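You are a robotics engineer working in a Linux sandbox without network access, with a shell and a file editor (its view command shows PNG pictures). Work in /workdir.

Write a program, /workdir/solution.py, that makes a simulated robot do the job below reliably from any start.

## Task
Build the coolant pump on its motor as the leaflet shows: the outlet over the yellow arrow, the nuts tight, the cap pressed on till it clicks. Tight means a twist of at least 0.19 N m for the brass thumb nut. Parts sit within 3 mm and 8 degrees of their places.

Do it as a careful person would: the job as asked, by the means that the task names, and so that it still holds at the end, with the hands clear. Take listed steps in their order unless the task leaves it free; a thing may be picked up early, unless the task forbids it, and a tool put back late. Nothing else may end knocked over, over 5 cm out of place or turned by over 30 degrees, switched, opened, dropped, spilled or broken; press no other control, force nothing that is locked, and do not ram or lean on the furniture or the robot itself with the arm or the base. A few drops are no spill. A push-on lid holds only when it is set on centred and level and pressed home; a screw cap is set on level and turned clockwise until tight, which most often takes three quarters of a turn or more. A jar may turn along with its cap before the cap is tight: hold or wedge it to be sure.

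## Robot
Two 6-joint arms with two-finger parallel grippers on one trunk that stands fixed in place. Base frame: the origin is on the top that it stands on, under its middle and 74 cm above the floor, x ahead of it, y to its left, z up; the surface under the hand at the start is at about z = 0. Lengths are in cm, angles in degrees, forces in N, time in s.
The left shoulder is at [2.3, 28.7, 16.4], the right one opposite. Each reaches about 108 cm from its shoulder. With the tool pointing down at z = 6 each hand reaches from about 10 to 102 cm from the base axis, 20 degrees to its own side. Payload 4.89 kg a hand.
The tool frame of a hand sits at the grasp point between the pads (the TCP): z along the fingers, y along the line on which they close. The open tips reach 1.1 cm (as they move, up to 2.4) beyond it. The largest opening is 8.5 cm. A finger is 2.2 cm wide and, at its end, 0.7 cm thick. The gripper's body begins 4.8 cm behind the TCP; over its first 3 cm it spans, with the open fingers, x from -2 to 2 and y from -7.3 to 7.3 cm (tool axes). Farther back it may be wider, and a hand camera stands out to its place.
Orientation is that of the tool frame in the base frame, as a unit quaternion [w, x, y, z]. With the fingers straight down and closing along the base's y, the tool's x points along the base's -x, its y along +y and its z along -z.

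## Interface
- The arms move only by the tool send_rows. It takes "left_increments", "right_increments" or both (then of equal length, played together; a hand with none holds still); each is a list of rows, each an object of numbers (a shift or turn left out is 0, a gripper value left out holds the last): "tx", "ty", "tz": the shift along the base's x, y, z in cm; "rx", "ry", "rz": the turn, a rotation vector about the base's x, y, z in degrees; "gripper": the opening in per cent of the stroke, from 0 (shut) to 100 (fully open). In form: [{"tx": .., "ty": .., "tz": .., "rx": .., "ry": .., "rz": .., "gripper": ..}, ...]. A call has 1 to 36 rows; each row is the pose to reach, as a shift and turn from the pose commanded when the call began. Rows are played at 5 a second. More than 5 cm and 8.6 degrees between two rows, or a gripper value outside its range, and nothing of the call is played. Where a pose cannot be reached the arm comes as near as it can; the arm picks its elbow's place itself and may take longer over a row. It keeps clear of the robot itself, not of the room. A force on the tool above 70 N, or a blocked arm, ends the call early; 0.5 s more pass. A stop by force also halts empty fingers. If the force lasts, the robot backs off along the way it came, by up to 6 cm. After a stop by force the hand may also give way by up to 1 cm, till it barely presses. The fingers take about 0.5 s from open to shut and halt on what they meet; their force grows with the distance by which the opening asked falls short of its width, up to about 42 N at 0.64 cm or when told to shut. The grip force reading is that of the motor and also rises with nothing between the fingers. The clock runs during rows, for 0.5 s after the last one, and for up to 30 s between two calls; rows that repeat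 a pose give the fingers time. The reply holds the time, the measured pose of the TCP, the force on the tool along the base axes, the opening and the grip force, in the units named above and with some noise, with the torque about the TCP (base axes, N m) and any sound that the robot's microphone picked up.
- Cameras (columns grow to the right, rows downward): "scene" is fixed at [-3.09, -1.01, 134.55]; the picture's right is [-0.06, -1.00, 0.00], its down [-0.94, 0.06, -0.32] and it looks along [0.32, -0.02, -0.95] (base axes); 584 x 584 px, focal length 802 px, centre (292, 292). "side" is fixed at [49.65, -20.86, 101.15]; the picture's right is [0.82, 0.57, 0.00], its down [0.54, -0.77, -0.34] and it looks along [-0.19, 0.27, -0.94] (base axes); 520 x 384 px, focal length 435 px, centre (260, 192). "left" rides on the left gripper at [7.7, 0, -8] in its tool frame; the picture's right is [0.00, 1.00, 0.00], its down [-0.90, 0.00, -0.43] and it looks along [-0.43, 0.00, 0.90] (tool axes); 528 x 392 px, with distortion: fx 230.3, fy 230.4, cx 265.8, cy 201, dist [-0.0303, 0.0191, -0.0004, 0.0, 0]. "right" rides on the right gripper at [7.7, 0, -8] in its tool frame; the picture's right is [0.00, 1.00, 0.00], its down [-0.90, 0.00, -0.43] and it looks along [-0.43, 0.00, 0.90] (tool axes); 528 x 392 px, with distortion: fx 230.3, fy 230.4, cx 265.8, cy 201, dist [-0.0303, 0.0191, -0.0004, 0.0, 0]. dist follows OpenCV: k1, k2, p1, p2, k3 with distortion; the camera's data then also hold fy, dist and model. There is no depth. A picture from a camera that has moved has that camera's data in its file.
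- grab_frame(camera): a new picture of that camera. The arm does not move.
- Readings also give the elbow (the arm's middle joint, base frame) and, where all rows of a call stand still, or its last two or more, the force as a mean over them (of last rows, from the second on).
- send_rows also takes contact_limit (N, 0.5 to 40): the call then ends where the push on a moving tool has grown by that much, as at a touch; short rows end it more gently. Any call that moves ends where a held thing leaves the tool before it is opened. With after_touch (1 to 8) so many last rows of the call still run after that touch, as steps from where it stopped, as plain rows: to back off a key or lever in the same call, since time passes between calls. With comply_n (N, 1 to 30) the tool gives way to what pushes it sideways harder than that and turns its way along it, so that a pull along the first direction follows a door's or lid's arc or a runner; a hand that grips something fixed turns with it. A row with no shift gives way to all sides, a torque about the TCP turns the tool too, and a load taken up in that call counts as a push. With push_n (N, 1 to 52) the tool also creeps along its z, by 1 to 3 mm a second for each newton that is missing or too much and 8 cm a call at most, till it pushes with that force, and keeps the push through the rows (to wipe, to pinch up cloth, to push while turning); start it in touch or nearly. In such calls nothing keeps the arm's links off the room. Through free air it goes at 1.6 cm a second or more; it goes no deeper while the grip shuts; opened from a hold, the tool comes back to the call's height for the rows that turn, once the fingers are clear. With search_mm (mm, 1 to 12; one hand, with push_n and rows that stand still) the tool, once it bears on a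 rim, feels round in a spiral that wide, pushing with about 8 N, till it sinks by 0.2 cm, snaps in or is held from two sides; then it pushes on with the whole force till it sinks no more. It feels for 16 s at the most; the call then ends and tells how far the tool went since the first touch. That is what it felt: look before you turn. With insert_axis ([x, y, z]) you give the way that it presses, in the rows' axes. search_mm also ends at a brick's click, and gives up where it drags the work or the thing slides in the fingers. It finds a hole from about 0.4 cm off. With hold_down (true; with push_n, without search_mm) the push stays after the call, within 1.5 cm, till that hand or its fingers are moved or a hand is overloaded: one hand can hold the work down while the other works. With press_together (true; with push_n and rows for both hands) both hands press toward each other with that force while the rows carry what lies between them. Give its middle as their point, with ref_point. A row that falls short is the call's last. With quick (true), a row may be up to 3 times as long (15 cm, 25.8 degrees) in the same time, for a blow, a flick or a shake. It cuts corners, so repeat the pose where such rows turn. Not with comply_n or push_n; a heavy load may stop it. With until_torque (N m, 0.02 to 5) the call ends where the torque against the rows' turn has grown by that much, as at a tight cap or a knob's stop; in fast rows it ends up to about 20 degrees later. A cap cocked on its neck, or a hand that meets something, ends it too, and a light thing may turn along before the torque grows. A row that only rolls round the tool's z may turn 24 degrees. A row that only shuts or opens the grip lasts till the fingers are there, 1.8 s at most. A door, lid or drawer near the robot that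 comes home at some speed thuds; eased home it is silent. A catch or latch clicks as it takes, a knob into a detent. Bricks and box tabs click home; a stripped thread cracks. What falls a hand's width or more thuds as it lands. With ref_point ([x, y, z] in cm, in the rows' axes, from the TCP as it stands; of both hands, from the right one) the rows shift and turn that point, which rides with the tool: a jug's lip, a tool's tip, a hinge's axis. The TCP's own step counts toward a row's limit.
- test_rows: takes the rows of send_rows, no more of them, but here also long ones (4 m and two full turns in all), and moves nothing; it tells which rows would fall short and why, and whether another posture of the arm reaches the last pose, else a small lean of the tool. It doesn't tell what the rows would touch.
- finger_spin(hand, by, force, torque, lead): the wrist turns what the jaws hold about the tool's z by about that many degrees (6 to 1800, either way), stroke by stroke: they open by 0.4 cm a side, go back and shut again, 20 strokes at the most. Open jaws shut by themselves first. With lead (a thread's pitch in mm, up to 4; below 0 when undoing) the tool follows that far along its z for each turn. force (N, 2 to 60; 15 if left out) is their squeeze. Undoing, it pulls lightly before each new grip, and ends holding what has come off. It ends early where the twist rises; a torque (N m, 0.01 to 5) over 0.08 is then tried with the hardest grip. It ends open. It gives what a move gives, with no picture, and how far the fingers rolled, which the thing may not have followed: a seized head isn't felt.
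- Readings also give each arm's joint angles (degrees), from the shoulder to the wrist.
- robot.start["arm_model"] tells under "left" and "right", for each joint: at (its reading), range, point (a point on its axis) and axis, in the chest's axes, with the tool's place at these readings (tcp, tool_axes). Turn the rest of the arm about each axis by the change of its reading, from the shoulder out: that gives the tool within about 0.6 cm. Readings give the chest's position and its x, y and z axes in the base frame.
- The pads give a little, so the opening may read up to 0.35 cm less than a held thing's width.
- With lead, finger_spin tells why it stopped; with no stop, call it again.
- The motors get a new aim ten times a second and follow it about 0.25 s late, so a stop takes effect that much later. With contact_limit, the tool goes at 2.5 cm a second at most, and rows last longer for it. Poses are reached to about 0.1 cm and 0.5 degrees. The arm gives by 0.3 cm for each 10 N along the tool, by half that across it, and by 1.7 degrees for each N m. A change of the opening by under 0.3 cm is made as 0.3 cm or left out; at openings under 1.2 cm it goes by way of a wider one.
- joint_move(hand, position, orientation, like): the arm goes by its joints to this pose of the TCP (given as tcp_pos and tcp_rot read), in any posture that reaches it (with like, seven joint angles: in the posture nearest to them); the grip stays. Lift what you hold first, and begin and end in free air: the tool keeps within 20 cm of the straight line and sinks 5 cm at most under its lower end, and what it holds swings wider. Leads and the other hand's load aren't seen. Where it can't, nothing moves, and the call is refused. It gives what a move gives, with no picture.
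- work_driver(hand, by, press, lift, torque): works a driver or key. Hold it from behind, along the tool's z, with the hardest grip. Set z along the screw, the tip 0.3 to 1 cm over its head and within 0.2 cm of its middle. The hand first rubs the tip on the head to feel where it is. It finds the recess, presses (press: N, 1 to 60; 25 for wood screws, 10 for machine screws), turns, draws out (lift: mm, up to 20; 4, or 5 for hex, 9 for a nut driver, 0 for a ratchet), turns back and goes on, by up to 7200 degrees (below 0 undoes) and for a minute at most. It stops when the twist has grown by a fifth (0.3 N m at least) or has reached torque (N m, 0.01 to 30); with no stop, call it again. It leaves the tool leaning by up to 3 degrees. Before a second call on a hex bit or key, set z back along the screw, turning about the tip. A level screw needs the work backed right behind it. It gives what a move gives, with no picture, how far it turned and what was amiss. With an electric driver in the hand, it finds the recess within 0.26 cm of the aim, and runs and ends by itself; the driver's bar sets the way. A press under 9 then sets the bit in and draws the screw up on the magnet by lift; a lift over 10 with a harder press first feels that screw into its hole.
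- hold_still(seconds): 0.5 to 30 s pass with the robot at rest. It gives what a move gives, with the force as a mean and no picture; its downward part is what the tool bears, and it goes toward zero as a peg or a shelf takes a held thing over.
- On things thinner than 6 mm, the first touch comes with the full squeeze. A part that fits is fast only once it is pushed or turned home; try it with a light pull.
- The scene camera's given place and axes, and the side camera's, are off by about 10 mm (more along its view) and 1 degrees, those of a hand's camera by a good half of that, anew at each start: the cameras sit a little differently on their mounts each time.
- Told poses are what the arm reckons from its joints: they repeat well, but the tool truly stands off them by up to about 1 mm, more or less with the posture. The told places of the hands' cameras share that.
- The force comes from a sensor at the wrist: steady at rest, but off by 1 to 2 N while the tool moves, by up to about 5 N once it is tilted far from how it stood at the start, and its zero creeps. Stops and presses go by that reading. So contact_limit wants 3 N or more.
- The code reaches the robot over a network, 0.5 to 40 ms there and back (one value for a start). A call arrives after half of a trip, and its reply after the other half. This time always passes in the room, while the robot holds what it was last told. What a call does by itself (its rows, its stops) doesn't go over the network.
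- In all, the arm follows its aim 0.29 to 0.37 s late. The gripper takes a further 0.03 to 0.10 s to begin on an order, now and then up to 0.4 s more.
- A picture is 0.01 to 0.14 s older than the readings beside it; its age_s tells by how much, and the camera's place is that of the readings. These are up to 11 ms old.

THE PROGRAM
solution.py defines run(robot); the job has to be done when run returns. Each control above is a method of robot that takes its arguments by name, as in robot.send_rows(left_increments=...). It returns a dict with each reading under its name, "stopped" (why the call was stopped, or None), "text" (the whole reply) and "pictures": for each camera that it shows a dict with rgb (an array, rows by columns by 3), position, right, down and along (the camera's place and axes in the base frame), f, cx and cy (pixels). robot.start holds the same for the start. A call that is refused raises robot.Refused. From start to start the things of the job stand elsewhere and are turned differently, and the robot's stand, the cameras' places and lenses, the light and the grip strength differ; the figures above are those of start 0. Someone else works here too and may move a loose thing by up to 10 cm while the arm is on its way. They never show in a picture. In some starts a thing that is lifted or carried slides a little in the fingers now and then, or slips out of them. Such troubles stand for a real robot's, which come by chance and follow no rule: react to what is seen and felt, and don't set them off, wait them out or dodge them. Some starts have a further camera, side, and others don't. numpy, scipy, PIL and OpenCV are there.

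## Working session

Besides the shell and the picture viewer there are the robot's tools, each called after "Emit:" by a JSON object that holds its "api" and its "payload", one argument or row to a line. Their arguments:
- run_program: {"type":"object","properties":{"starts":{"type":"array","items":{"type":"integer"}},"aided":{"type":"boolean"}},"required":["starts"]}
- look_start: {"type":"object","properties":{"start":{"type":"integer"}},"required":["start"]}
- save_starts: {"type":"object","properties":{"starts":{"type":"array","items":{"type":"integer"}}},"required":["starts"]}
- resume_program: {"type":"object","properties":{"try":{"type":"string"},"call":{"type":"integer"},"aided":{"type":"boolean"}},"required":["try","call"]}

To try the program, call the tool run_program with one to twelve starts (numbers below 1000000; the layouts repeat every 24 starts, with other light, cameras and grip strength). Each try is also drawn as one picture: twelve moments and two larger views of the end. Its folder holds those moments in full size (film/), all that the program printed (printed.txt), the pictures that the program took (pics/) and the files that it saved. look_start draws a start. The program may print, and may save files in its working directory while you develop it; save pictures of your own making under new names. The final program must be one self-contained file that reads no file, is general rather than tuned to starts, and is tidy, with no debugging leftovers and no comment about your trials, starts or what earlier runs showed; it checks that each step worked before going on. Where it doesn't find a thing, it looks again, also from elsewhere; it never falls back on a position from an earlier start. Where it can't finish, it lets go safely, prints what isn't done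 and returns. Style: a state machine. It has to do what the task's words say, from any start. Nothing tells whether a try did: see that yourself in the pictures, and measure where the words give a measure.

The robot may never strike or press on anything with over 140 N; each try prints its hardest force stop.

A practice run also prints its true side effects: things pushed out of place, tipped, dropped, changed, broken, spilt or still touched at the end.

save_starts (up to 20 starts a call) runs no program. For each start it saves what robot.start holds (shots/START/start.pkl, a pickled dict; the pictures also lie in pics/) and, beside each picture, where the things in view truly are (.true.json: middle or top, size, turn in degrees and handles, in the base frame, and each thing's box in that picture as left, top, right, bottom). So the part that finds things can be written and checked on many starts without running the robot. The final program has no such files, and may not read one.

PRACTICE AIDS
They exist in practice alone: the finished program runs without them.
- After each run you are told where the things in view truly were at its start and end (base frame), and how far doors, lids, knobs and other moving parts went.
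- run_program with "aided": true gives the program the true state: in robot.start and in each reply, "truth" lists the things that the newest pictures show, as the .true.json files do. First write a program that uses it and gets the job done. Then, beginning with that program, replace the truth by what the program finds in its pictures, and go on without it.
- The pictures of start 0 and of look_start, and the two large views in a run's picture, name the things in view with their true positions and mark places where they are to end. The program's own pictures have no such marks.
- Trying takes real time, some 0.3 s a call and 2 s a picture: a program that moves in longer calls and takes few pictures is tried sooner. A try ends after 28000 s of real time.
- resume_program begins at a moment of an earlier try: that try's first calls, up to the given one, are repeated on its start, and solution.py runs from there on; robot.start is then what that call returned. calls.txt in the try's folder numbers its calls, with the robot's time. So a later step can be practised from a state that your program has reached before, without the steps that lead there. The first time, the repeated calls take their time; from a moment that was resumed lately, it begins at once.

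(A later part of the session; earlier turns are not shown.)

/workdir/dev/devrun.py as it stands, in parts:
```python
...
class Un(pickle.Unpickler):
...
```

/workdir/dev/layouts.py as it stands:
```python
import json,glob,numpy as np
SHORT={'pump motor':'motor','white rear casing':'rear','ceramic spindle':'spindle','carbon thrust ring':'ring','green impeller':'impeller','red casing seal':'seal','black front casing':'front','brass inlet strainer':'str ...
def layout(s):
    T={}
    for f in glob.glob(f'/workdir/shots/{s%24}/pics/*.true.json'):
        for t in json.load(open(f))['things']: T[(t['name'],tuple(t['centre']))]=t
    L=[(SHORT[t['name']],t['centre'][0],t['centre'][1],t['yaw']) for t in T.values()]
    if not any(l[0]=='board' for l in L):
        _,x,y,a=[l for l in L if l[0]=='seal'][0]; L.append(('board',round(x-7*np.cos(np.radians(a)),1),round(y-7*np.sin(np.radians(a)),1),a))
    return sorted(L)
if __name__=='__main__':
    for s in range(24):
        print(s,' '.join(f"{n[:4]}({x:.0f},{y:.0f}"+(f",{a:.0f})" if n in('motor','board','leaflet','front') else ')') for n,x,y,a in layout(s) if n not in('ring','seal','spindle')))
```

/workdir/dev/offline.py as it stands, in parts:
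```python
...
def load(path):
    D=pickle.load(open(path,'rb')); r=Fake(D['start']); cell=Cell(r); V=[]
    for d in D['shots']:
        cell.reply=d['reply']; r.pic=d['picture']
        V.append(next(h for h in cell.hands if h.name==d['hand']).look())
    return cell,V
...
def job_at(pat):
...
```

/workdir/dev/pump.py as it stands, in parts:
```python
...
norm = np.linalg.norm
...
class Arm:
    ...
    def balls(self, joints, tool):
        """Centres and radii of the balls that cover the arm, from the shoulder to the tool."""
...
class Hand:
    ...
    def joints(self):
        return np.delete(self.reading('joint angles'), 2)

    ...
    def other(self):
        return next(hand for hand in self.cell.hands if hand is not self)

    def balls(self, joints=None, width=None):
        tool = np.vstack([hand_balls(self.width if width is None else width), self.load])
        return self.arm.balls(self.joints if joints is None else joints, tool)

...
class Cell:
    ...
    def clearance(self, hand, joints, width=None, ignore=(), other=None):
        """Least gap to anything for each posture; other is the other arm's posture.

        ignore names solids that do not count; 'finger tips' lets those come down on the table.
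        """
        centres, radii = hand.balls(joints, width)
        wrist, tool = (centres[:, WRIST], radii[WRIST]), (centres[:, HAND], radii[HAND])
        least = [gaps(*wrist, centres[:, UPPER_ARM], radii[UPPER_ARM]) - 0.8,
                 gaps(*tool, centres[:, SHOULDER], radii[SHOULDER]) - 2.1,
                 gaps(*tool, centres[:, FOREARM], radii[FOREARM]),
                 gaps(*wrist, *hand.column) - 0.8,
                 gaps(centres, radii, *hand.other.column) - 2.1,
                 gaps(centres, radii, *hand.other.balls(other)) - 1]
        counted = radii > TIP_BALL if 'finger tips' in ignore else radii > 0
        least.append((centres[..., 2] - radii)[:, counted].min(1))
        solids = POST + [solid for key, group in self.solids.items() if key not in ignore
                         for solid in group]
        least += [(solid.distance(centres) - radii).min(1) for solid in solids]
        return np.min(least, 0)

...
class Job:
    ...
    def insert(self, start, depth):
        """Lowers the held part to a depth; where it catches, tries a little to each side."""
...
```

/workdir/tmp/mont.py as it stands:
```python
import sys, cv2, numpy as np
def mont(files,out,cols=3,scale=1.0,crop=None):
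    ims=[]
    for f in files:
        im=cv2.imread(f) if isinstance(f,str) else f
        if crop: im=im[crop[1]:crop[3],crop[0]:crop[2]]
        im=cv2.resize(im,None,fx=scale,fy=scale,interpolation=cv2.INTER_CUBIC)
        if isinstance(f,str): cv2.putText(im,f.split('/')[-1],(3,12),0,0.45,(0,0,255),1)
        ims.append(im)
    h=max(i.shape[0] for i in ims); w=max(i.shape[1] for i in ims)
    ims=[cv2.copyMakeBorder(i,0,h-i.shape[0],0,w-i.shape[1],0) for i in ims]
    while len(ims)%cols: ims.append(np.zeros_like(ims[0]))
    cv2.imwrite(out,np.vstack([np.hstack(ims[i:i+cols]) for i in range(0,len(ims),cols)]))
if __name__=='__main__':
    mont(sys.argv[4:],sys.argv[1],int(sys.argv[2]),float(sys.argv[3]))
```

```bash
cd /workdir; sed -n 318,398p src/g_job.py; cat dev/offline.py; cat tmp/sb.py; ls runs | tail -30
```

```text
        for k, radius in enumerate([0] + [0.07] * 4 + [0.14] * 6):
            hand.settle(start + polar(radius, heading(hand.aim[1][:, 1]) + 90 + 137.5 * k))
            height = np.inf
            while hand.pose[0][2] < height - 0.1:
                height = hand.pose[0][2]
                hand.lower(depth - 0.05)
                if hand.pose[0][2] < depth + 0.15:
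                    return
                hand.line(hand.pose[0] + 0.03 * UP)
            hand.line(at_height(hand.aim[0], start[2]), step=1)
        raise Setback(f'the {self.part.name} does not go in')

    def inspect(self, part, freedom):
        """Measures a part on the pump, from other sides if need be, in the motor's frame."""
        pump = self.table.pump
        for attempt in range(4):
            if attempt or norm(self.hand.aim[0] - pump.point(at_height(part.seat, 23))) > 4:
                yaw = heading(-self.hand.aim[1][:, 0]) + 90 * bool(attempt)
                self.come_over_pump(5, yaw + np.arange(0, 181, 30))
            view = self.sight_pump([Thing(part.shape, pump.point(part.seat), pump.rot)])
            thing = Thing(part.shape, pump.point(part.seat), pump.rot)
            if confirm(thing, view, [pump], freedom=freedom):
                self.note('seat', pump.local(thing.pos) - part.seat)  # DEV
                return thing.seen_from(pump.pos, pump.rot)
        part.stage = LOOSE
        raise Setback(f'the {part.name} is not on the pump')

    def centre_seal(self, attempt):
        """Strokes a seal that hangs on the casing's rim into its place, with both fingers."""
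        pump = self.table.pump
        self.come_over_pump(7, pump.yaw + 60 * attempt + np.array([0, 180]))
        hand = self.hand
        self.sight_pump()
        hand.settle(at_height(pump.pos, 17.5))
        if not hand.lower(13.2 + finger_reach(5.7)):
            hand.set_width(5.65)
            hand.set_width(7)
        self.withdraw()

    def check(self):
        part = self.part
        if part.shape is SEAL:
            for attempt in itertools.count():
                seal = self.inspect(part, np.array([0.3, 0.3, 0.1, 5, 5, 0]))
                self.note('seal', seal.pos, seal.tilt)  # DEV
                if seal.tilt < 2.5 and norm(seal.pos[:2]) < 0.12:
                    break
                if attempt == 6:
                    raise Setback('the seal does not lie flat')
                self.centre_seal(attempt)
        else:
            self.inspect(part, np.array([0.04, 0.04, 0.1, 0.5, 0.5, 2]))
        self.advance(part, FITTED)
        return self.choose

    # ------------------------------------------------------------ fallen parts

    def fallen_grips(self, part):
        """Widths and tool poses that take a fallen part across its waist, or by its ends."""
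        thing, floor, height = part.thing, self.table.floor(part.thing), part.shape.height
        yaws = range(0, 360, 15) if thing.tilt > 173 else [heading(-thing.rot[:, 2])]
        holds = [(part.width, thing.waist + shift * thing.rot[:, 2], yaw) for yaw in yaws
                 for shift in ((0, 1.7, -1.7) if part.shape is SPINDLE else (0,))]
        if abs(thing.tilt - 90) < 25:
            holds.append((height, thing.middle, yaws[0] + 90))
        for (width, point, yaw), pitch, flip in itertools.product(
                holds, (45, 35, 22, 0, -22, -45), (0, 180)):
            rot = pointing(yaw, pitch) @ turn('z', flip)
            pos = point - (finger_reach(width) - 0.2 - 0.07 * width) * rot[:, 2]
            if pitch:
                lack = over_floor(pos, rot, width, floor)[0][2] - pos[2]
                pos = pos + np.clip(lack / rot[2, 0], -0.85, 0.85) * rot[:, 0]
            yield width, over_floor(pos, rot, width, floor)

    def setting(self, thing, width, pose):
        """The least tilt at which a part so gripped can be put on the table.

        With it comes the pose of the tool that puts the part over the origin.
        """
        body = hand_balls(width)
        body = body[body[:, 3] > TIP_BALL]
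import os,sys,pickle,glob,time; sys.path[:0]=['/workdir/dev','/workdir/tmp']
from pump import *
from layouts import layout
from mont import mont
np.set_printoptions(suppress=True,precision=3,linewidth=170)
class Fake:
    Refused=RuntimeError
    def __init__(s,start): s.start=start
    def grab_frame(s,camera): return dict(pictures={camera:s.pic})
def load(path):
    D=pickle.load(open(path,'rb')); r=Fake(D['start']); cell=Cell(r); V=[]
    for d in D['shots']:
        cell.reply=d['reply']; r.pic=d['picture']
        V.append(next(h for h in cell.hands if h.name==d['hand']).look())
    return cell,V
def surveys(pat='0*'):
    for f in sorted(glob.glob(f'/workdir/runs/{pat}/survey.pkl')): yield int(f.split('start')[1].split('/')[0]),f
def bgr(v): return np.ascontiguousarray(v.rgb[:,:,::-1])
def truth(s,n):
    o=[]
    for m,x,y,a in layout(s):
        if m==n:
            p=np.array([x,y,0.])
            if n=='motor': p=p-turn('z',a)@[-.65,.55,0]; a+=30
            if n=='front': p=p-turn('z',a)@[.54,1.11,0]; a+=30
            o.append((p,a))
    return o
def overlay(v,things,screens=(),S=4,box=None):
    im=cv2.resize(bgr(v),None,fx=S,fy=S,interpolation=cv2.INTER_CUBIC); allp=[]
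    for th in things:
        p,sl,off,st=trace(th,v,1.5,[o for o in screens if o is not th])
        px=v.project(p); allp.append(px)
        for q,o,s_ in zip(px,off,st):
            cv2.circle(im,tuple(np.int32((q+0.5)*S-0.5+0.5)),1,(0,255,0) if s_>.5 and abs(o)<.6 else (0,0,255),-1)
    if box is None:
        P=np.vstack(allp)
        if not len(P): return im[:10,:10]
        box=np.r_[np.maximum(P.min(0)-12,0),P.max(0)+12]
    x0,y0,x1,y1=np.int32(np.array(box)*S)
    return im[y0:y1,x0:x1]
def view(run,n):
    d=pickle.load(open(f'/workdir/runs/{run}/views/{n:04d}.pkl','rb')); v=View.__new__(View); m=Mount.__new__(Mount); vars(m).update(d['mount']); vars(v).update(d); v.mount=m
    v.smooth=cv2.GaussianBlur(v.rgb.astype(np.float32),(0,0),0.55); v.logs=np.log(v.smooth+4); v.fingers=finger_solids(v.width); return v
def vnums(run): return sorted(int(f[-8:-4]) for f in glob.glob(f'/workdir/runs/{run}/views/*.pkl'))
TN=dict(MOTOR='pump motor',REAR='white rear casing',SPINDLE='ceramic spindle',RING='carbon thrust ring',IMPELLER='green impeller',SEAL='red casing seal',FRONT='black front casing',STRAINER='brass inlet strainer',NUT='brass thumb nut',CAP='orange inlet cap',BOARD='pump parts board')
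def true_things(v,key):
    T=v.truth['things'] if isinstance(v.truth,dict) else v.truth; o=[]
    for t in T:
        if t['name']==TN[key]:
            p=np.array(t['centre'],float); y=t['yaw']; p[2]=t['foot_top_z'][0]
            if key=='MOTOR': p-=turn('z',y)@[-.65,.55,0]; y+=30
            if key=='FRONT': p-=turn('z',y)@[.54,1.11,0]; y+=30
            o.append(Thing(globals()[key],p,turn('z',y)))
    return o
def show(ims,cols=3,out='/workdir/tmp/o.png',w=None):
    if w: ims=[cv2.resize(i,None,fx=w/max(i.shape[:2]),fy=w/max(i.shape[:2]),interpolation=cv2.INTER_AREA if max(i.shape[:2])>w else cv2.INTER_CUBIC) for i in ims]
    mont(ims,out,cols)
def job_at(pat):
    import devrun
    fn=sorted(glob.glob(f'/workdir/runs/{pat}*.pkl'))[0]; u=devrun.Un(open(fn,'rb')); u.robot=None
    job=Job.__new__(Job); vars(job).update(u.load())
    for p in job.table.parts: vars(p).setdefault('tried',[]); vars(p).setdefault('misses',[])
    run=pat.split('/')[0]; c=sorted(int(os.path.basename(f)[:4]) for f in glob.glob(f'/workdir/runs/{run}/ck/*.pkl'))[1]
    job.table.first_views=[view(run,m) for m in vnums(run) if m<=c]
    for v in job.table.first_views: v.mount=min(job.cell.hands,key=lambda h:norm(h.mount.axes-v.mount.axes)+norm(h.mount.place-v.mount.place)).mount
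    return job
import sys,re
run,k,before,after=sys.argv[1],int(sys.argv[2]),int(sys.argv[3]),int(sys.argv[4])
L=[l.rstrip() for l in open(f'/workdir/runs/{run}/log.txt') if not re.search(r' (look|colour|TEXT|search [A-Z])',l)]
i=[j for j,l in enumerate(L) if 'SETBACK' in l][k]
def sh(l):
    l=re.sub(r"[{}':]|np.float64|contact_",'',l); l=re.sub(r' +',' ',l); l=re.sub(r'^ ?(\d+) \S+',r'\1',l); l=l.replace('stopped in row','STOP').replace('0.00','0'); return l[:175]
for l in L[i-before:i+1]: print(sh(l))
for l in [l for l in L[i+1:] if re.search('IDENT|FALLEN|SETBACK|STATE (?!choose|recover)',l)][:after]: print('   ',sh(l)[:120])
031_start23
031_start3
031_start6
031_start8
032_start36
032_start41
032_start42
032_start43
032_start44
032_start45
032_start46
032_start47
033_start68
033_start69
034_start48
034_start49
034_start50
034_start51
034_start52
034_start53
034_start54
034_start55
035_start56
035_start57
035_start58
035_start59
035_start61
035_start62
035_start63
035_start64
```

```bash
cd /workdir; cat dev/devrun.py; cat dev/ed.py; cat tmp/t6.py; cat tmp/dry.py
```

```text
"""Development wrapper: logs, checkpoints, resume."""
import sys,pickle,time,io,traceback,os,glob
import numpy as np
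import pump as P
np.set_printoptions(suppress=True,precision=2,linewidth=200)
SH={k:v for k,v in vars(P).items() if isinstance(v,P.Shape)}
SN={id(v):k for k,v in SH.items()}
TN=dict(MOTOR='pump motor',REAR='white rear casing',SPINDLE='ceramic spindle',RING='carbon thrust ring',IMPELLER='green impeller',SEAL='red casing seal',FRONT='black front casing',STRAINER='brass inlet strainer',NUT='brass thumb nut',CAP='orange inlet cap',BOARD='pump parts board')
class Pk(pickle.Pickler):
    def persistent_id(s,o):
        if isinstance(o,P.Shape) and id(o) in SN: return SN[id(o)]
        if isinstance(o,Spy): return 'robot'
        if isinstance(o,P.View): return 'view'
class Un(pickle.Unpickler):
    robot=None
    def persistent_load(s,k): return s.robot if k=='robot' else None if k=='view' else SH[k]
def f(x):
    if isinstance(x,(float,np.floating)): return f'{x:.2f}'
    if isinstance(x,(list,tuple)): return '['+' '.join(map(f,x))+']'
    if isinstance(x,np.ndarray): return f(x.tolist())
    return str(x)
class Spy:
    def __init__(s,robot):
        s.r=robot; s.start=robot.start; s.Refused=robot.Refused; s.n=0; s.t=0; s.truth=robot.start.get('truth'); s.out=open('log.txt','w',buffering=1); s.t0=time.time()
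    def log(s,*a): print(f'{s.n:4d} {s.t:6.1f}',*map(f,a),file=s.out)
    def __getattr__(s,name):
        def call(**k):
            try: r=getattr(s.r,name)(**k)
            finally: s.n+=1
            s.t=r.get('time_s',s.t)
            if r.get('pictures') and r.get('truth'): s.truth=r['truth']
            if name not in('grab_frame','test_rows'):
                h='left' if 'left_increments' in k or k.get('hand')=='left' else 'right' if name!='hold_still' else getattr(s,'last','left'); s.last=h
                rows=k.get(h+'_increments',[]); o={a:b for a,b in k.items() if 'increments' not in a}
                extra=[l for l in r['text'].splitlines() if any(w in l.lower() for w in('sound','heard','click','thud','crack','micro','short'))]
                s.log('   >',h[0],len(rows),{a:round(b,2) for a,b in rows[-1].items() if abs(b)>.005} if rows else name,o or '',r[h+'_tcp_pos'],'F',r[h+'_ft_force'],'Tz',r[h+'_ft_torque'][2],'w',r[h+'_gripper_width'],'g',r[h+'_grasp_force'],(r['stopped'] or '')[:60],*extra)
                if 'left the' in (r['stopped'] or ''): s.log('TEXT',r['text'].replace('\n',' | '))
            elif name=='test_rows' and 'fall short' in r['text']: s.log('   test',r['text'][:200].replace('\n',' '))
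            return r
        return call
    def true(s,shape,pos):
        n=TN.get(SN.get(id(shape),'MOTOR')); T=s.truth['things'] if isinstance(s.truth,dict) else s.truth
        c=[t for t in T or [] if t['name']==n]
        if not c: return ''
        t=min(c,key=lambda t:np.linalg.norm(np.array(t['centre'])-pos)); p=np.array(t['centre'],float); y=t['yaw']
        if n=='pump motor': p-=P.turn('z',y)@[-.65,.55,0]; y+=30
        if 'front' in n: p-=P.turn('z',y)@[.54,1.11,0]; y+=30
        return f"true {p[0]:.2f} {p[1]:.2f} z{t['foot_top_z']} yaw {y:.0f} tilt {t['tilt']}"
def setup(robot):
    spy=Spy(robot); rec=[]
    fit0,search0,look0=P.fit,P.Plan.search,P.Hand.look
    def fit(things,views,*a,**k):
        before=[t.pos.copy() for t in things]; q=fit0(things,views,*a,**k)
        for t,b,x in zip(things,before,q): spy.log('  fit',SN.get(id(t.shape),'PUMP'),f'{len(views)}v q',x,t.pos,'moved',t.pos-b,'yaw',t.yaw,'tilt',t.tilt,spy.true(t.shape,t.pos))
        if k.get('mount_freedom') is not None: spy.log('  mounts',*[m.error for m in dict.fromkeys(v.mount for v in views)])
        return q
    def search(self,shape,*a,**k):
        r=search0(self,shape,*a,**k); spy.log('  search',SN.get(id(shape),'PUMP'),*[f'{s:.2f}@{t.middle[0]:.1f},{t.middle[1]:.1f}/{t.tilt:.0f}' for s,t in r]); return r
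    def look(self):
        v=look0(self); spy.log('  look',self.name)
        d=dict(vars(v)); d.pop('smooth'); d.pop('logs'); d.pop('fingers'); d['mount']=dict(vars(v.mount)); d['truth']=spy.truth
        os.makedirs('views',exist_ok=True); pickle.dump(d,open(f'views/{spy.n:04d}.pkl','wb')); return v
    cm0=P.colour_match
    def cm(t,*a,**k):
        r=cm0(t,*a,**k); spy.log('  colour',SN.get(id(t.shape),'PUMP'),r); return r
    P.colour_match=cm
    id0=P.Table.identify
    def identify(self,part,views):
        g=part.thing.middle; log=spy.log; shares=[]
        def quiet(*a):
            if a[0]=='  fit': shares.append(f'{a[9]:.0f}:{a[3]:.2f}' if 0 else f'{a[10]:.0f}:{a[3]:.2f}')
        spy.log=quiet
        try: r=id0(self,part,views)
        finally: del spy.log
        t=r and part.thing; spy.log('IDENT',part.name,len(views),'v',*( [t.middle,'low',t.hull()[:,2].min(),'tilt',t.tilt] if t else ['none',g]),'|',spy.true(part.shape,g),'|',*shares); return r
    P.Table.identify=identify
    ff0=P.Table.find_fallen
    def ff(self,plan,part):
        spy.log=lambda *a:None
        try: r=ff0(self,plan,part)
        finally: del spy.log
        spy.log('FALLEN',part.name,self.dbg); return r
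    P.Table.find_fallen=ff
    P.fit,P.Plan.search,P.Hand.look=fit,search,look
    P.Job.note=lambda self,*a:spy.log('  note',*a)
    def wrap(name):
        m=getattr(P.Job,name)
        def g(self):
            spy.log('STATE',name,self.part.name if self.part else '',self.hand.name,f'real {time.time()-spy.t0:.0f}')
            os.makedirs('ck',exist_ok=True); Pk(open(f'ck/{spy.n:04d}_{name}.pkl','wb')).dump({k:(v.__name__ if callable(v) else v) for k,v in vars(self).items()})
            if STOP and STOP(self,name): raise SystemExit
            try: return m(self)
            except P.Setback as e: spy.log('SETBACK',e,'|',spy.true(self.part.shape,self.hand.pose[0]) if self.part else ''); raise
        g.__name__=name; setattr(P.Job,name,g)
    for name in STATES:
        if hasattr(P.Job,name): wrap(name)
    return spy
STATES='survey choose pick place check run_down tighten press_cap search finish give_up recover set_down set_out examine'.split()
STOP=None
def run(robot,resume=None,body=None):
    spy=setup(robot)
    try:
        if resume:
            fn,=glob.glob(f'/workdir/runs/{resume}*.pkl'); u=Un(open(fn,'rb')); u.robot=spy
            job=P.Job.__new__(P.Job); vars(job).update(u.load()); spy.n=int(os.path.basename(fn)[:4])
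            if body: body(job,spy)
            else: job.first=getattr(job,os.path.basename(fn)[5:-4]); job.run()
        elif body: body(P.Job(spy),spy)
        else: P.Job(spy).run()
    except SystemExit: pass
    except Exception:
        spy.log(traceback.format_exc()); print(traceback.format_exc().splitlines()[-1])
    spy.log('END',f'real {time.time()-spy.t0:.0f}')
def sub(p,a,b,c=1):
    p='/workdir/'+p; s=open(p).read(); assert s.count(a)>=1,(p,a); open(p,'w').write(s.replace(a,b) if c==0 else s.replace(a,b,c))
def cut(p,a,b,new):
    """Replaces the text from a up to (not including) b."""
    p='/workdir/'+p; s=open(p).read(); i=s.index(a); j=s.index(b,i+1) if b else len(s); open(p,'w').write(s[:i]+new+s[j:])
import sys; sys.path.insert(0,'/workdir/dev')
from offline import *
for d in sorted(glob.glob('/workdir/runs/03[012]_*')):
    run=os.path.basename(d); seen=[]
    for l in open(d+'/log.txt'):
        if 'out of reach' in l:
            n=int(l.split()[0]); side=l.split('>')[1].split()[0]
            f=glob.glob(f'{d}/ck/{n:04d}_recover.pkl')
            if not f: print(run,n,'no ck',l[-100:]); continue
            job=job_at(f'{run}/ck/{n:04d}_recover'); h=job.cell.hands[side=='r']
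            if any(norm(h.joints-j)<6 for j in seen): continue
            seen.append(h.joints)
            c,r=h.balls(); out=[]
            def best(name,A,ra,B,rb,ia=0):
                D=norm(A[:,None]-B,axis=-1)-ra[:,None]-rb; i,j=np.unravel_index(D.argmin(),D.shape); out.append(f'{name} {D.min():.1f}({i+ia},{j})')
            best('w-ua',c[0,WRIST],r[WRIST],c[0,UPPER_ARM],r[UPPER_ARM],24); best('fa-ua',c[0,19:24],r[19:24],c[0,:8],r[:8],19)
            best('t-fa',c[0,HAND],r[HAND],c[0,FOREARM],r[FOREARM],32); best('w-col',c[0,15:],r[15:],h.column[0][0],h.column[1],15)
            best('ocol',c[0],r,h.other.column[0][0],h.other.column[1]); o=h.other.balls(); best('oarm',c[0],r,o[0][0],o[1])
            for k,s in enumerate(POST):
                D=s.distance(c[0])-r; out.append(f'P{k} {D.min():.1f}({D.argmin()})')
            print(run,n,h.name,h.joints.round(),*out,l[l.index('the arm would'):][:40] if 'the arm would' in l else l[-80:])
"""Planning only: are there grips, turning spans and holds in every layout?"""
import sys; sys.path.insert(0,'/workdir/dev')
from offline import *
def make(s,dyaw=0,shift=(0,0,0)):
    job=Job(Fake(pickle.load(open(f'/workdir/shots/{s}/start.pkl','rb')))); t=job.table
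    def th(n,shape): return [Thing(shape,p,turn('z',a)) for p,a in truth(s,n)]
    t.pump,=th('motor',MOTOR); t.board=th('board',BOARD)[0]; t.pump.pos=t.pump.pos+shift; t.pump.rot=turn('z',dyaw)@t.pump.rot
    nuts=th('nut',NUT)
    for p in t.parts:
        n=p.name.split()
        if p.shape is NUT: p.thing=nuts.pop() if nuts else None
        elif not p.home: p.thing=next(iter(th(n[0],p.shape)),None)
    for p,a in truth(s,'leaflet')[:1]:
        yaw=a+90; foot=p@polar(1,yaw)-9.4; mid=p@polar(1,yaw+90); ends=mid-21,mid+21; frame,back=turn('z',yaw).T,foot+19.5
        t.sheet=Solid(np.vstack([corners((foot-.7,back),ends,(0,)),corners((foot+14.6,foot+16.2),ends,(27,))])@frame)
        job.cell.solids['leaflet']=[t.sheet,Solid(corners((back+1,back+40),(-120,120),(0,150))@frame)]
    t.place_board_parts(); return job
if __name__=='__main__':
  no,parts=int(sys.argv[1][0]),int(sys.argv[1][2])
  for s in list(map(int,sys.argv[2:]) if sys.argv[2:] else range(24))[no::parts]:
    job=make(s); t=job.table; out=[]
    for part in t.parts:
        if part.shape is STRAINER:
            out.append('| span '+' '.join(str(max(max(np.bincount(ndimage.label(job.turning_room(h,n,h.other.parked())[1]>.4)[0])[1:],default=0) for h in job.cell.hands)) for n in t.nuts))
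            out.append('hold '+' '.join((lambda m:f'{max(m,default=-9):.1f}/{sum(x>.5 for x in m)}')([h[0] for h in job.holds(n)]) for n in t.nuts)+' |')
        if part.thing:
            m=next((m for m,h,w,pose in job.rate_grips(part,job.grips(part)) if any(r>.2 for r,_ in job.placings(h,part,in_hand(part.thing,pose)))),None)
            out.append('X' if m is None else f'{m:.0f}')
        else: out.append('?')
        part.thing=None; part.home=None; job.advance(part,FITTED)
    print(s,*out,flush=True)
```

```bash
cd /workdir; python3 tmp/sb.py 035_start61 0 14 6; grep -c SETBACK runs/035_start61/log.txt; grep -n "SETBACK\|note hold\|note tight" runs/035_start61/log.txt | cut -c1-200 | head -30; echo; grep -n "SETBACK\|note hold\|note tight" runs/035_start57/log.txt | cut -c1-200 | head -30
```

```text
131 > r 6 tz -1.61 limit 6.0 [21.96 11.35 16.78] F [0.20 0.50 0.60] Tz 0.01 w 1.72 g 43.00
132 > r 1 gripper 29.65 [21.96 11.35 16.77] F [0.40 0.70 0.70] Tz 0.01 w 2.50 g 0.10
133 > r 4 tz 6.46 [21.96 11.33 23.20] F [0.10 0.20 -0.10] Tz -0.02 w 2.50 g 0
133 STATE check lower thrust ring right real 290
134 fit PUMP 1v q 0.48 [21.91 11.37 0] moved [-0 -0.01 0] yaw -1.54 tilt 0 true 21.96 11.29 z[0.0, 17.8] yaw -2 tilt 0
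134 fit RING 1v q 0.26 [21.90 11.38 10.67] moved [-0 0.01 0.02] yaw -1.54 tilt 0.01 true 22.00 11.40 z[10.7, 11.2] yaw -173 tilt 0
134 note seat [-0 0.01 0.02]
134 STATE choose lower thrust ring right real 291
134 STATE pick impeller right real 291
136 > r 9 tx -4.0, ty 20.25, tz -12.7, rx 10.2, ry 6.09, rz 1.57 [17.95 31.61 10.49] F [0.40 0.90 -0.10] Tz 0.04 w 5.62 g 0.10
137 fit IMPELLER 1v q 0.65 [17.66 32.12 0] moved [-0.04 0.11 0] yaw 0 tilt 0 true 17.70 32.10 z[0.0, 3.0] yaw -3 tilt 0
138 > r 1 tx -0.04, ty 0.11 [17.87 31.74 10.52] F [0.40 0.40 0] Tz 0.04 w 5.62 g 0.10
139 > r 14 tz -6.72 limit 8 [17.89 31.73 3.84] F [0.10 0.70 0.10] Tz 0.03 w 5.62 g 0.10
140 fit IMPELLER 1v q 0 [17.71 32.03 0] moved [0.04 -0.09 0] yaw 0 tilt 0 true 20.10 38.30 z[0.0, 3.0] yaw 2 tilt 0
140 SETBACK the impeller is not between the fingers | true 20.10 38.30 z[0.0, 3.0] yaw 2 tilt 0
    141 STATE search impeller right real 303
    152 FALLEN impeller 0.69 20,38/0.84*(.83-.00)
    152 STATE examine impeller right real 318
    167 IDENT impeller 4 v [20.03 38.31 1.50] low 0 tilt 0 | true 20.10 38.30 z[0.0, 3.0] yaw 2 tilt 0 | 00.56 690.20 690.19
    167 STATE pick impeller right real 349
    176 STATE place impeller right real 371
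11
241: 140  177.9 SETBACK the impeller is not between the fingers | true 20.10 38.30 z[0.0, 3.0] yaw 2 tilt 0
837: 489  714.8   note hold thumb nut 1 1.80 thumb nut 2
866: 514  753.7   note tight thumb nut 1 1 0
886: 530  775.5   note tight thumb nut 3 2 0
892: 534  782.5   note hold thumb nut 2 1.80 thumb nut 1
927: 561  826.0   note tight thumb nut 2 3 0
948: 575  842.5 SETBACK the left arm fell short | true 34.90 16.90 z[0.0, 2.1] yaw 156 tilt 0
951: 576  843.4 SETBACK the left arm fell short | true 34.90 16.90 z[0.0, 2.1] yaw 156 tilt 0
954: 577  844.3 SETBACK the left arm fell short | true 34.90 16.90 z[0.0, 2.1] yaw 156 tilt 0
957: 578  845.2 SETBACK the left arm fell short | true 34.90 16.90 z[0.0, 2.1] yaw 156 tilt 0
960: 579  846.1 SETBACK the left arm fell short | true 34.90 16.90 z[0.0, 2.1] yaw 156 tilt 0
963: 580  847.0 SETBACK the left arm fell short | true 34.90 16.90 z[0.0, 2.1] yaw 156 tilt 0
966: 581  847.9 SETBACK the left arm fell short | true 34.90 16.90 z[0.0, 2.1] yaw 156 tilt 0
969: 582  848.8 SETBACK the left arm fell short | true 34.90 16.90 z[0.0, 2.1] yaw 156 tilt 0
972: 583  849.7 SETBACK the left arm fell short | true 34.90 16.90 z[0.0, 2.1] yaw 156 tilt 0
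976: 584  850.6 SETBACK the left arm fell short | true 34.90 16.90 z[0.0, 2.1] yaw 156 tilt 0

736: 462  672.1   note hold thumb nut 1 1.80 thumb nut 2
761: 482  700.0   note tight thumb nut 1 1 0
782: 496  722.0   note tight thumb nut 3 2 0
787: 498  724.3 SETBACK the left arm fell short | true 43.10 43.10 z[0.0, 2.1] yaw -60 tilt 0
792: 498  724.3   note hold thumb nut 2 1.80 thumb nut 3
798: 503  724.3 SETBACK no clear way for the right hand to [ -7. -26.  70.] | true 43.10 43.10 z[0.0, 2.1] yaw -60 tilt 0
803: 503  724.3   note hold thumb nut 2 1.80 thumb nut 3
809: 508  724.3 SETBACK no clear way for the right hand to [ -7. -26.  70.] | true 43.10 43.10 z[0.0, 2.1] yaw -60 tilt 0
817: 511  731.8   note hold thumb nut 2 1.80 thumb nut 1
858: 548  791.9   note tight thumb nut 2 5 0
874: 560  804.6   note tight thumb nut 3 1 0
880: 564  811.2   note hold thumb nut 1 1.80 thumb nut 2
905: 588  847.6   note tight thumb nut 1 1 0
```

```bash
cd /workdir; cat > tmp/t7.py <<'E'
import sys; sys.path.insert(0,'/workdir/dev')
from offline import *
for d in sorted(glob.glob('/workdir/runs/03[2-9]_*')):
    run=os.path.basename(d); seen=[]
    for l in open(d+'/log.txt'):
        if 'SETBACK' in l and 'other arm' in l:
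            n=int(l.split()[0])
            f=glob.glob(f'{d}/ck/{n:04d}_recover.pkl')
            if not f: print(run,n,'no ck',l[-100:]); continue
            job=job_at(f'{run}/ck/{n:04d}_recover'); h=job.cell.hands[0]
            key=np.r_[h.joints,h.other.joints]
            if any(norm(key-j)<4 for j in seen): continue
            seen.append(key)
            c,r=h.balls(); o,ro=h.other.balls()
            D=norm(c[0][:,None]-o[0],axis=-1)-r[:,None]-ro
            ij=np.dstack(np.unravel_index(np.argsort(D.ravel())[:5],D.shape))[0]
            print(run,n,h.joints.round(),h.other.joints.round(),[f'{D[i,j]:.1f}({i},{j})' for i,j in ij],l[l.index('SETBACK'):][:150].strip())
E
python3 tmp/t7.py
```

```text
Traceback (most recent call last):
  File "/workdir/tmp/t7.py", line 5, in <module>
    for l in open(d+'/log.txt'):
             ~~~~^^^^^^^^^^^^^^
FileNotFoundError: [Errno 2] No such file or directory: '/workdir/runs/033_start68/log.txt'
```

```bash
cd /workdir; sed -i "s/runs\/03\[2-9\]_\*/runs\/03[0-24-9]_*/; s/if 'SETBACK' in l and 'other arm' in l:/if 'other arm' in l and ' > ' in l:/; s/l\[l.index('SETBACK'):\]\[:150\].strip()/l[l.index('the arm would') if 'the arm would' in l else -100:][:90].strip()/" tmp/t7.py; python3 tmp/t7.py; sed -n 935,952p runs/035_start61/log.txt | cut -c1-330
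```

```text
031_start8 236 no ck ar as the arm can: row 6 (row 6: the arm would meet the other arm; short by 0.5 cm and 0.0 degrees)

034_start49 493 [28. 20. 91. 56. 83.  6.] [ 63.  14.  91. 105.  90.  83.] ['2.7(12,31)', '3.2(10,31)', '3.2(11,31)', '3.5(7,36)', '3.6(10,30)'] the arm would meet the other arm; short by 0.3 cm and 0.0 degrees)
035_start57 498 [14. 23. 87. 56. 95. -3.] [ 58.  28.  72. 100.  90.  96.] ['2.6(18,31)', '2.9(12,29)', '3.0(18,30)', '3.0(17,31)', '3.2(12,27)'] the arm would meet the other arm; short by 1.0 cm and 0.0 degrees)
035_start61 575 [ 60.  -2. 114.  99. 117. 118.] [  44.   34.   73.   62.   55. -151.] ['3.0(31,12)', '3.3(38,50)', '3.8(45,45)', '3.8(45,49)', '3.9(39,50)'] the arm would meet the other arm; short by 0.4 cm and 0.0 degrees)
035_start61 584 no ck ar as the arm can: row 1 (row 1: the arm would meet the other arm; short by 1.3 cm and 0.0 degrees)

 565  829.8   search PUMP 0.34@22.1,11.0/0
 565  829.8   fit PUMP 1v q 0.35 [21.99 10.97 0.00] moved [-0.09 -0.01 0.00] yaw -0.11 tilt 0.00 true 22.00 11.10 z[0.0, 17.8] yaw 1 tilt 0
 565  829.8   colour PUMP 0.91
 566  832.0    > l 2 {'tx': 0.01, 'ty': -0.18, 'tz': -2.0}  [23.94 6.11 20.87] F [-0.60 0.40 0.10] Tz -0.05 w 3.28 g 0.00 
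 567  832.9    > l 1 {'tx': 0.04, 'ty': -0.01, 'tz': 0.01}  [24.03 6.09 20.89] F [-0.70 0.70 -0.30] Tz -0.06 w 3.28 g 0.20 
 568  833.8    > l 1 {'tx': -0.05, 'ty': 0.01, 'tz': -0.01}  [23.93 6.12 20.86] F [-0.60 0.30 -0.20] Tz -0.04 w 3.28 g 0.00 
 569  835.9    > l 7 {'tz': -2.0} {'contact_limit': 6.0} [23.94 6.12 18.89] F [-0.10 0.50 -0.60] Tz 0.00 w 3.28 g 0.10 
 570  837.0    > l 1 {}  [23.98 6.10 18.91] F [1.70 -0.80 0.50] Tz -0.08 w 2.42 g 43.20 
 571  838.6    > l 8 {'tx': -0.54, 'ty': 0.36, 'rz': -38.0} {'until_torque': np.float64(0.32)} [23.69 6.22 18.93] F [-1.00 0.60 -0.50] Tz -0.29 w 2.38 g 43.10 stopped in row 4 (left hand): the torque grew by the amount 
 572  839.6    > l 0 hold_still {'seconds': 0.5} [23.70 6.22 18.93] F [-0.10 0.60 -0.20] Tz -0.24 w 2.38 g 42.50 
 573  840.5    > l 1 {'tx': -0.09, 'ty': 0.06, 'rz': -6.0}  [23.60 6.29 18.89] F [-2.10 0.80 -0.10] Tz 0.38 w 2.42 g 42.60 
 574  841.6    > l 1 {'gripper': 38.82}  [23.60 6.29 18.89] F [-0.70 0.30 -0.40] Tz -0.05 w 3.28 g 0.00 
 575  842.5    > l 2 {'tz': 4.0}  [23.58 6.28 20.52] F [-1.10 0.00 -0.70] Tz -0.08 w 3.28 g 0.10  left hand out of reach, approached as far as the arm can: row 1 (row 1: the arm would meet the other arm; short by 0.4 cm and 0.0 degrees)
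 575  842.5 SETBACK the left arm fell short | true 34.90 16.90 z[0.0, 2.1] yaw 156 tilt 0
 575  842.5 STATE recover strainer left real 1926
 576  843.4    > l 2 {'tz': 2.68}  [23.59 6.28 20.52] F [-1.00 0.20 -0.40] Tz -0.08 w 3.28 g 0.00  left hand out of reach, approached as far as the arm can: row 1 (row 1: the arm would meet the other arm; short by 1.3 cm and 0.0 degrees)
 576  843.4 SETBACK the left arm fell short | true 34.90 16.90 z[0.0, 2.1] yaw 156 tilt 0
 576  843.4 STATE recover strainer left real 1929
```

```bash
cd /workdir; cat > tmp/t8.py <<'E'
import sys; sys.path.insert(0,'/workdir/dev')
from offline import *
import devrun
rows=[]
for fn in sorted(glob.glob('/workdir/runs/0[23]*/ck/*_choose.pkl')):
    try:
        u=devrun.Un(open(fn,'rb')); d=u.load()
    except Exception as e: continue
    if not d.get('holder'): continue
    h=d['cell'].hands[0]
    c,r=h.balls(); o,ro=h.other.balls()
    D=norm(c[0][:,None]-o[0],axis=-1)-r[:,None]-ro
    def m(a,b): return min(D[a,b].min(),D[b,a].min())
    A,B,Fg=slice(0,32),slice(32,38),slice(38,None)
    rows.append((m(A,A),m(A,B),m(A,Fg),m(B,B),m(B,Fg),m(Fg,Fg)))
rows=np.array(rows); print(len(rows))
for k,n in enumerate('AA AB AF BB BF FF'.split()): print(n,np.sort(rows[:,k])[:12].round(1))
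E
python3 tmp/t8.py; df -h /workdir | tail -1; du -sh runs
```

```text
123
AA [2.5 3.5 4.  4.2 4.4 4.5 4.9 5.3 6.3 7.1 7.1 7.2]
AB [2.3 2.7 3.4 3.5 3.7 3.8 3.9 4.2 4.8 4.9 4.9 5.9]
AF [3.8 3.9 4.5 4.9 5.9 6.6 7.1 7.1 7.6 7.9 8.5 8.5]
BB [3.2 3.2 3.7 3.8 4.  4.1 4.2 4.2 4.3 4.3 4.3 4.3]
BF [3.3 3.5 4.5 4.9 5.4 5.5 5.8 6.1 6.3 6.4 6.5 6.5]
FF [2.4 2.5 2.9 3.  3.  3.  3.1 3.1 3.5 3.6 3.8 3.9]
/dev/vda        252G   11G   71G  14% /
9.3G	runs
```

```bash
cd /workdir; for r in 035_start62 035_start57; do echo $r; grep -n "STATE\|fit PUMP" runs/$r/log.txt | awk '/STATE/{s=$0; sub(/.*STATE /,"",s); sub(/ real.*/,"",s)} /fit PUMP/{match($0,/true.*yaw -?[0-9]+/); t=substr($0,RSTART,RLENGTH); sub(/z\[.*\]/,"",t); if(t!=last){print $2,s,t; last=t}}' | tail -28; done
```

```text
035_start62
44 survey  left true 6.87 -13.78  yaw 176
353 run_down strainer left true 6.78 -13.78  yaw 175
369 run_down strainer left true 6.77 -13.88  yaw 176
375 run_down strainer left true 6.68 -13.88  yaw 175
401 run_down strainer left true 6.80 -13.87  yaw 174
405 run_down strainer left true 6.81 -13.97  yaw 173
409 run_down strainer left true 7.06 -13.96  yaw 170
421 run_down strainer left true 7.07 -13.96  yaw 169
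446 run_down strainer left true 6.98 -13.96  yaw 168
452 run_down strainer left true 7.00 -13.85  yaw 167
458 run_down strainer left true 6.94 -13.75  yaw 164
474 run_down strainer left true 6.87 -13.65  yaw 162
552 tighten strainer right true 6.79 -13.65  yaw 161
561 tighten strainer right true 6.80 -13.55  yaw 160
575 tighten strainer left true 6.92 -13.65  yaw 159
593 tighten strainer left true 6.95 -13.65  yaw 157
035_start57
44 survey  left true 33.34 20.34  yaw -149
370 run_down strainer left true 33.45 20.35  yaw 210
382 run_down strainer left true 33.57 20.47  yaw 208
386 run_down strainer left true 33.70 20.60  yaw 205
390 run_down strainer left true 33.83 20.64  yaw 202
417 run_down strainer left true 33.73 20.64  yaw 202
465 tighten strainer left true 33.73 20.74  yaw 202
485 tighten strainer right true 33.73 20.64  yaw 202
552 tighten strainer left true 33.74 20.74  yaw 201
605 place strainer left true 33.84 20.64  yaw 201
```

```bash
cd /workdir; awk '$1>=353 && $1<=476' runs/035_start62/log.txt | grep -v " look\|search\|colour" | sed -e "s/np.float64//g; s/[{}':]//g; s/stopped in row/STOP/; s/  */ /g" | cut -c1-150 | awk '/fit PUMP/{match($0,/yaw -?[0-9.]+/); printf "   yaw %s\n", substr($0,RSTART+4,RLENGTH-4); next} /until_torque/{print}'; tail -5 runs/035_start62/log.txt | cut -c1-200
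```

```text
   yaw 175.17
   yaw -164.72
 357 426.3 > l 15 tz -0.09, rz -315.0 until_torque 0.09 [4.22 -17.55 19.10] F [-0.40 1.40 0.60] Tz 0.01 w 2.44 g 38.00 
   yaw 175.23
   yaw -164.72
 361 435.9 > l 15 tz -0.09, rz -315.0 until_torque 0.09 [4.22 -17.54 19.12] F [-0.30 1.20 3.50] Tz 0.02 w 2.40 g 38.30 
   yaw 175.03
   yaw -161.34
 367 447.0 > l 15 tz -0.09, rz -315.0 until_torque 0.09 [4.32 -17.71 19.06] F [1.00 -1.40 2.00] Tz 0.01 w 2.48 g 37.70 
   yaw 175.48
   yaw -160.82
 373 459.6 > l 15 tz -0.09, rz -315.0 until_torque 0.09 [4.14 -17.53 19.12] F [-4.10 0.20 0.20] Tz 0.01 w 2.48 g 37.80 
   yaw 175.18
   yaw -161.61
 379 471.8 > l 15 tz -0.09, rz -315.0 until_torque 0.09 [4.16 -17.66 19.08] F [-0.20 -0.10 -0.20] Tz 0.02 w 2.44 g 37.40 
   yaw 175.29
   yaw 175.29
 391 494.3 > l 15 tz -0.09, rz -315.0 until_torque 0.09 [11.20 -14.30 19.07] F [0.00 1.40 0.30] Tz 0.02 w 2.44 g 37.50 
   yaw 175.58
   yaw 174.82
 395 505.6 > l 15 tz -0.09, rz -315.0 until_torque 0.09 [11.20 -14.28 19.03] F [0.40 0.60 0.20] Tz 0.02 w 2.36 g 38.00 
   yaw 175.04
   yaw 174.56
 399 515.3 > l 15 tz -0.09, rz -315.0 until_torque 0.09 [11.27 -14.43 19.04] F [3.60 -2.20 0.40] Tz 0.01 w 2.44 g 38.00 
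   yaw 173.66
   yaw 173.45
 403 525.4 > l 15 tz -0.09, rz -315.0 until_torque 0.09 [11.33 -14.56 19.07] F [2.70 -2.60 0.60] Tz 0.01 w 2.48 g 37.70 
   yaw 171.60
   yaw 171.59
 407 536.0 > l 15 tz -0.09, rz -315.0 until_torque 0.09 [11.40 -14.74 19.13] F [4.20 -2.20 1.50] Tz 0.02 w 2.40 g 38.30 
   yaw 169.31
   yaw 169.15
 413 549.8 > l 15 tz -0.09, rz -315.0 until_torque 0.09 [11.51 -14.96 19.14] F [5.00 -0.60 2.20] Tz 0.00 w 2.44 g 38.50 
   yaw 168.90
   yaw 168.89
 426 572.7 > r 12 tz -0.07, rz -255.0 until_torque 0.09 [5.68 -9.85 19.02] F [0.00 -0.40 0.50] Tz 0.03 w 2.48 g 37.50 
   yaw 168.96
   yaw 169.23
 432 582.9 > r 12 tz -0.07, rz -255.0 until_torque 0.09 [5.57 -9.83 19.08] F [0.20 -0.20 0.90] Tz 0.02 w 2.48 g 37.80 
   yaw 168.56
   yaw 168.58
 438 592.7 > r 12 tz -0.07, rz -255.0 until_torque 0.09 [5.57 -9.84 19.10] F [-0.10 -0.20 0.10] Tz 0.02 w 2.48 g 37.90 
   yaw 168.25
   yaw 168.29
 444 603.3 > r 12 tz -0.07, rz -255.0 until_torque 0.09 [5.60 -9.69 19.06] F [-2.00 3.80 0.50] Tz 0.02 w 2.48 g 37.60 
   yaw 166.59
   yaw 166.49
 450 613.6 > r 12 tz -0.07, rz -255.0 until_torque 0.09 [5.71 -9.65 19.14] F [-1.80 3.10 0.70] Tz 0.02 w 2.48 g 37.80 
   yaw 165.66
   yaw 164.94
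 456 623.9 > r 12 tz -0.07, rz -255.0 until_torque 0.09 [5.86 -9.49 19.18] F [-1.60 2.90 0.70] Tz 0.03 w 2.48 g 38.20 
   yaw 163.37
   yaw 162.03
 462 634.1 > r 12 tz -0.07, rz -255.0 until_torque 0.09 [5.88 -9.46 19.10] F [-0.60 -0.10 0.50] Tz 0.02 w 2.44 g 37.70 
   yaw 163.25
   yaw 162.00
 468 645.3 > r 12 tz -0.07, rz -255.0 until_torque 0.09 [5.93 -9.30 19.15] F [-2.30 3.10 0.00] Tz 0.03 w 2.40 g 37.80 
   yaw 161.80
   yaw 161.77
 694  945.5    > l 5 {'tz': 4.06}  [6.89 -13.72 24.06] F [0.60 -0.50 -0.10] Tz -0.02 w 0.00 g 30.00 
 694  945.5 STATE choose cap left real 2241
 694  945.5 STATE finish cap left real 2241
 695  946.8    > l 3 {'tz': 8.0}  [6.90 -13.71 32.11] F [0.70 -0.40 -0.10] Tz -0.01 w 0.00 g 30.20 
 695  946.8 END real 2242
```

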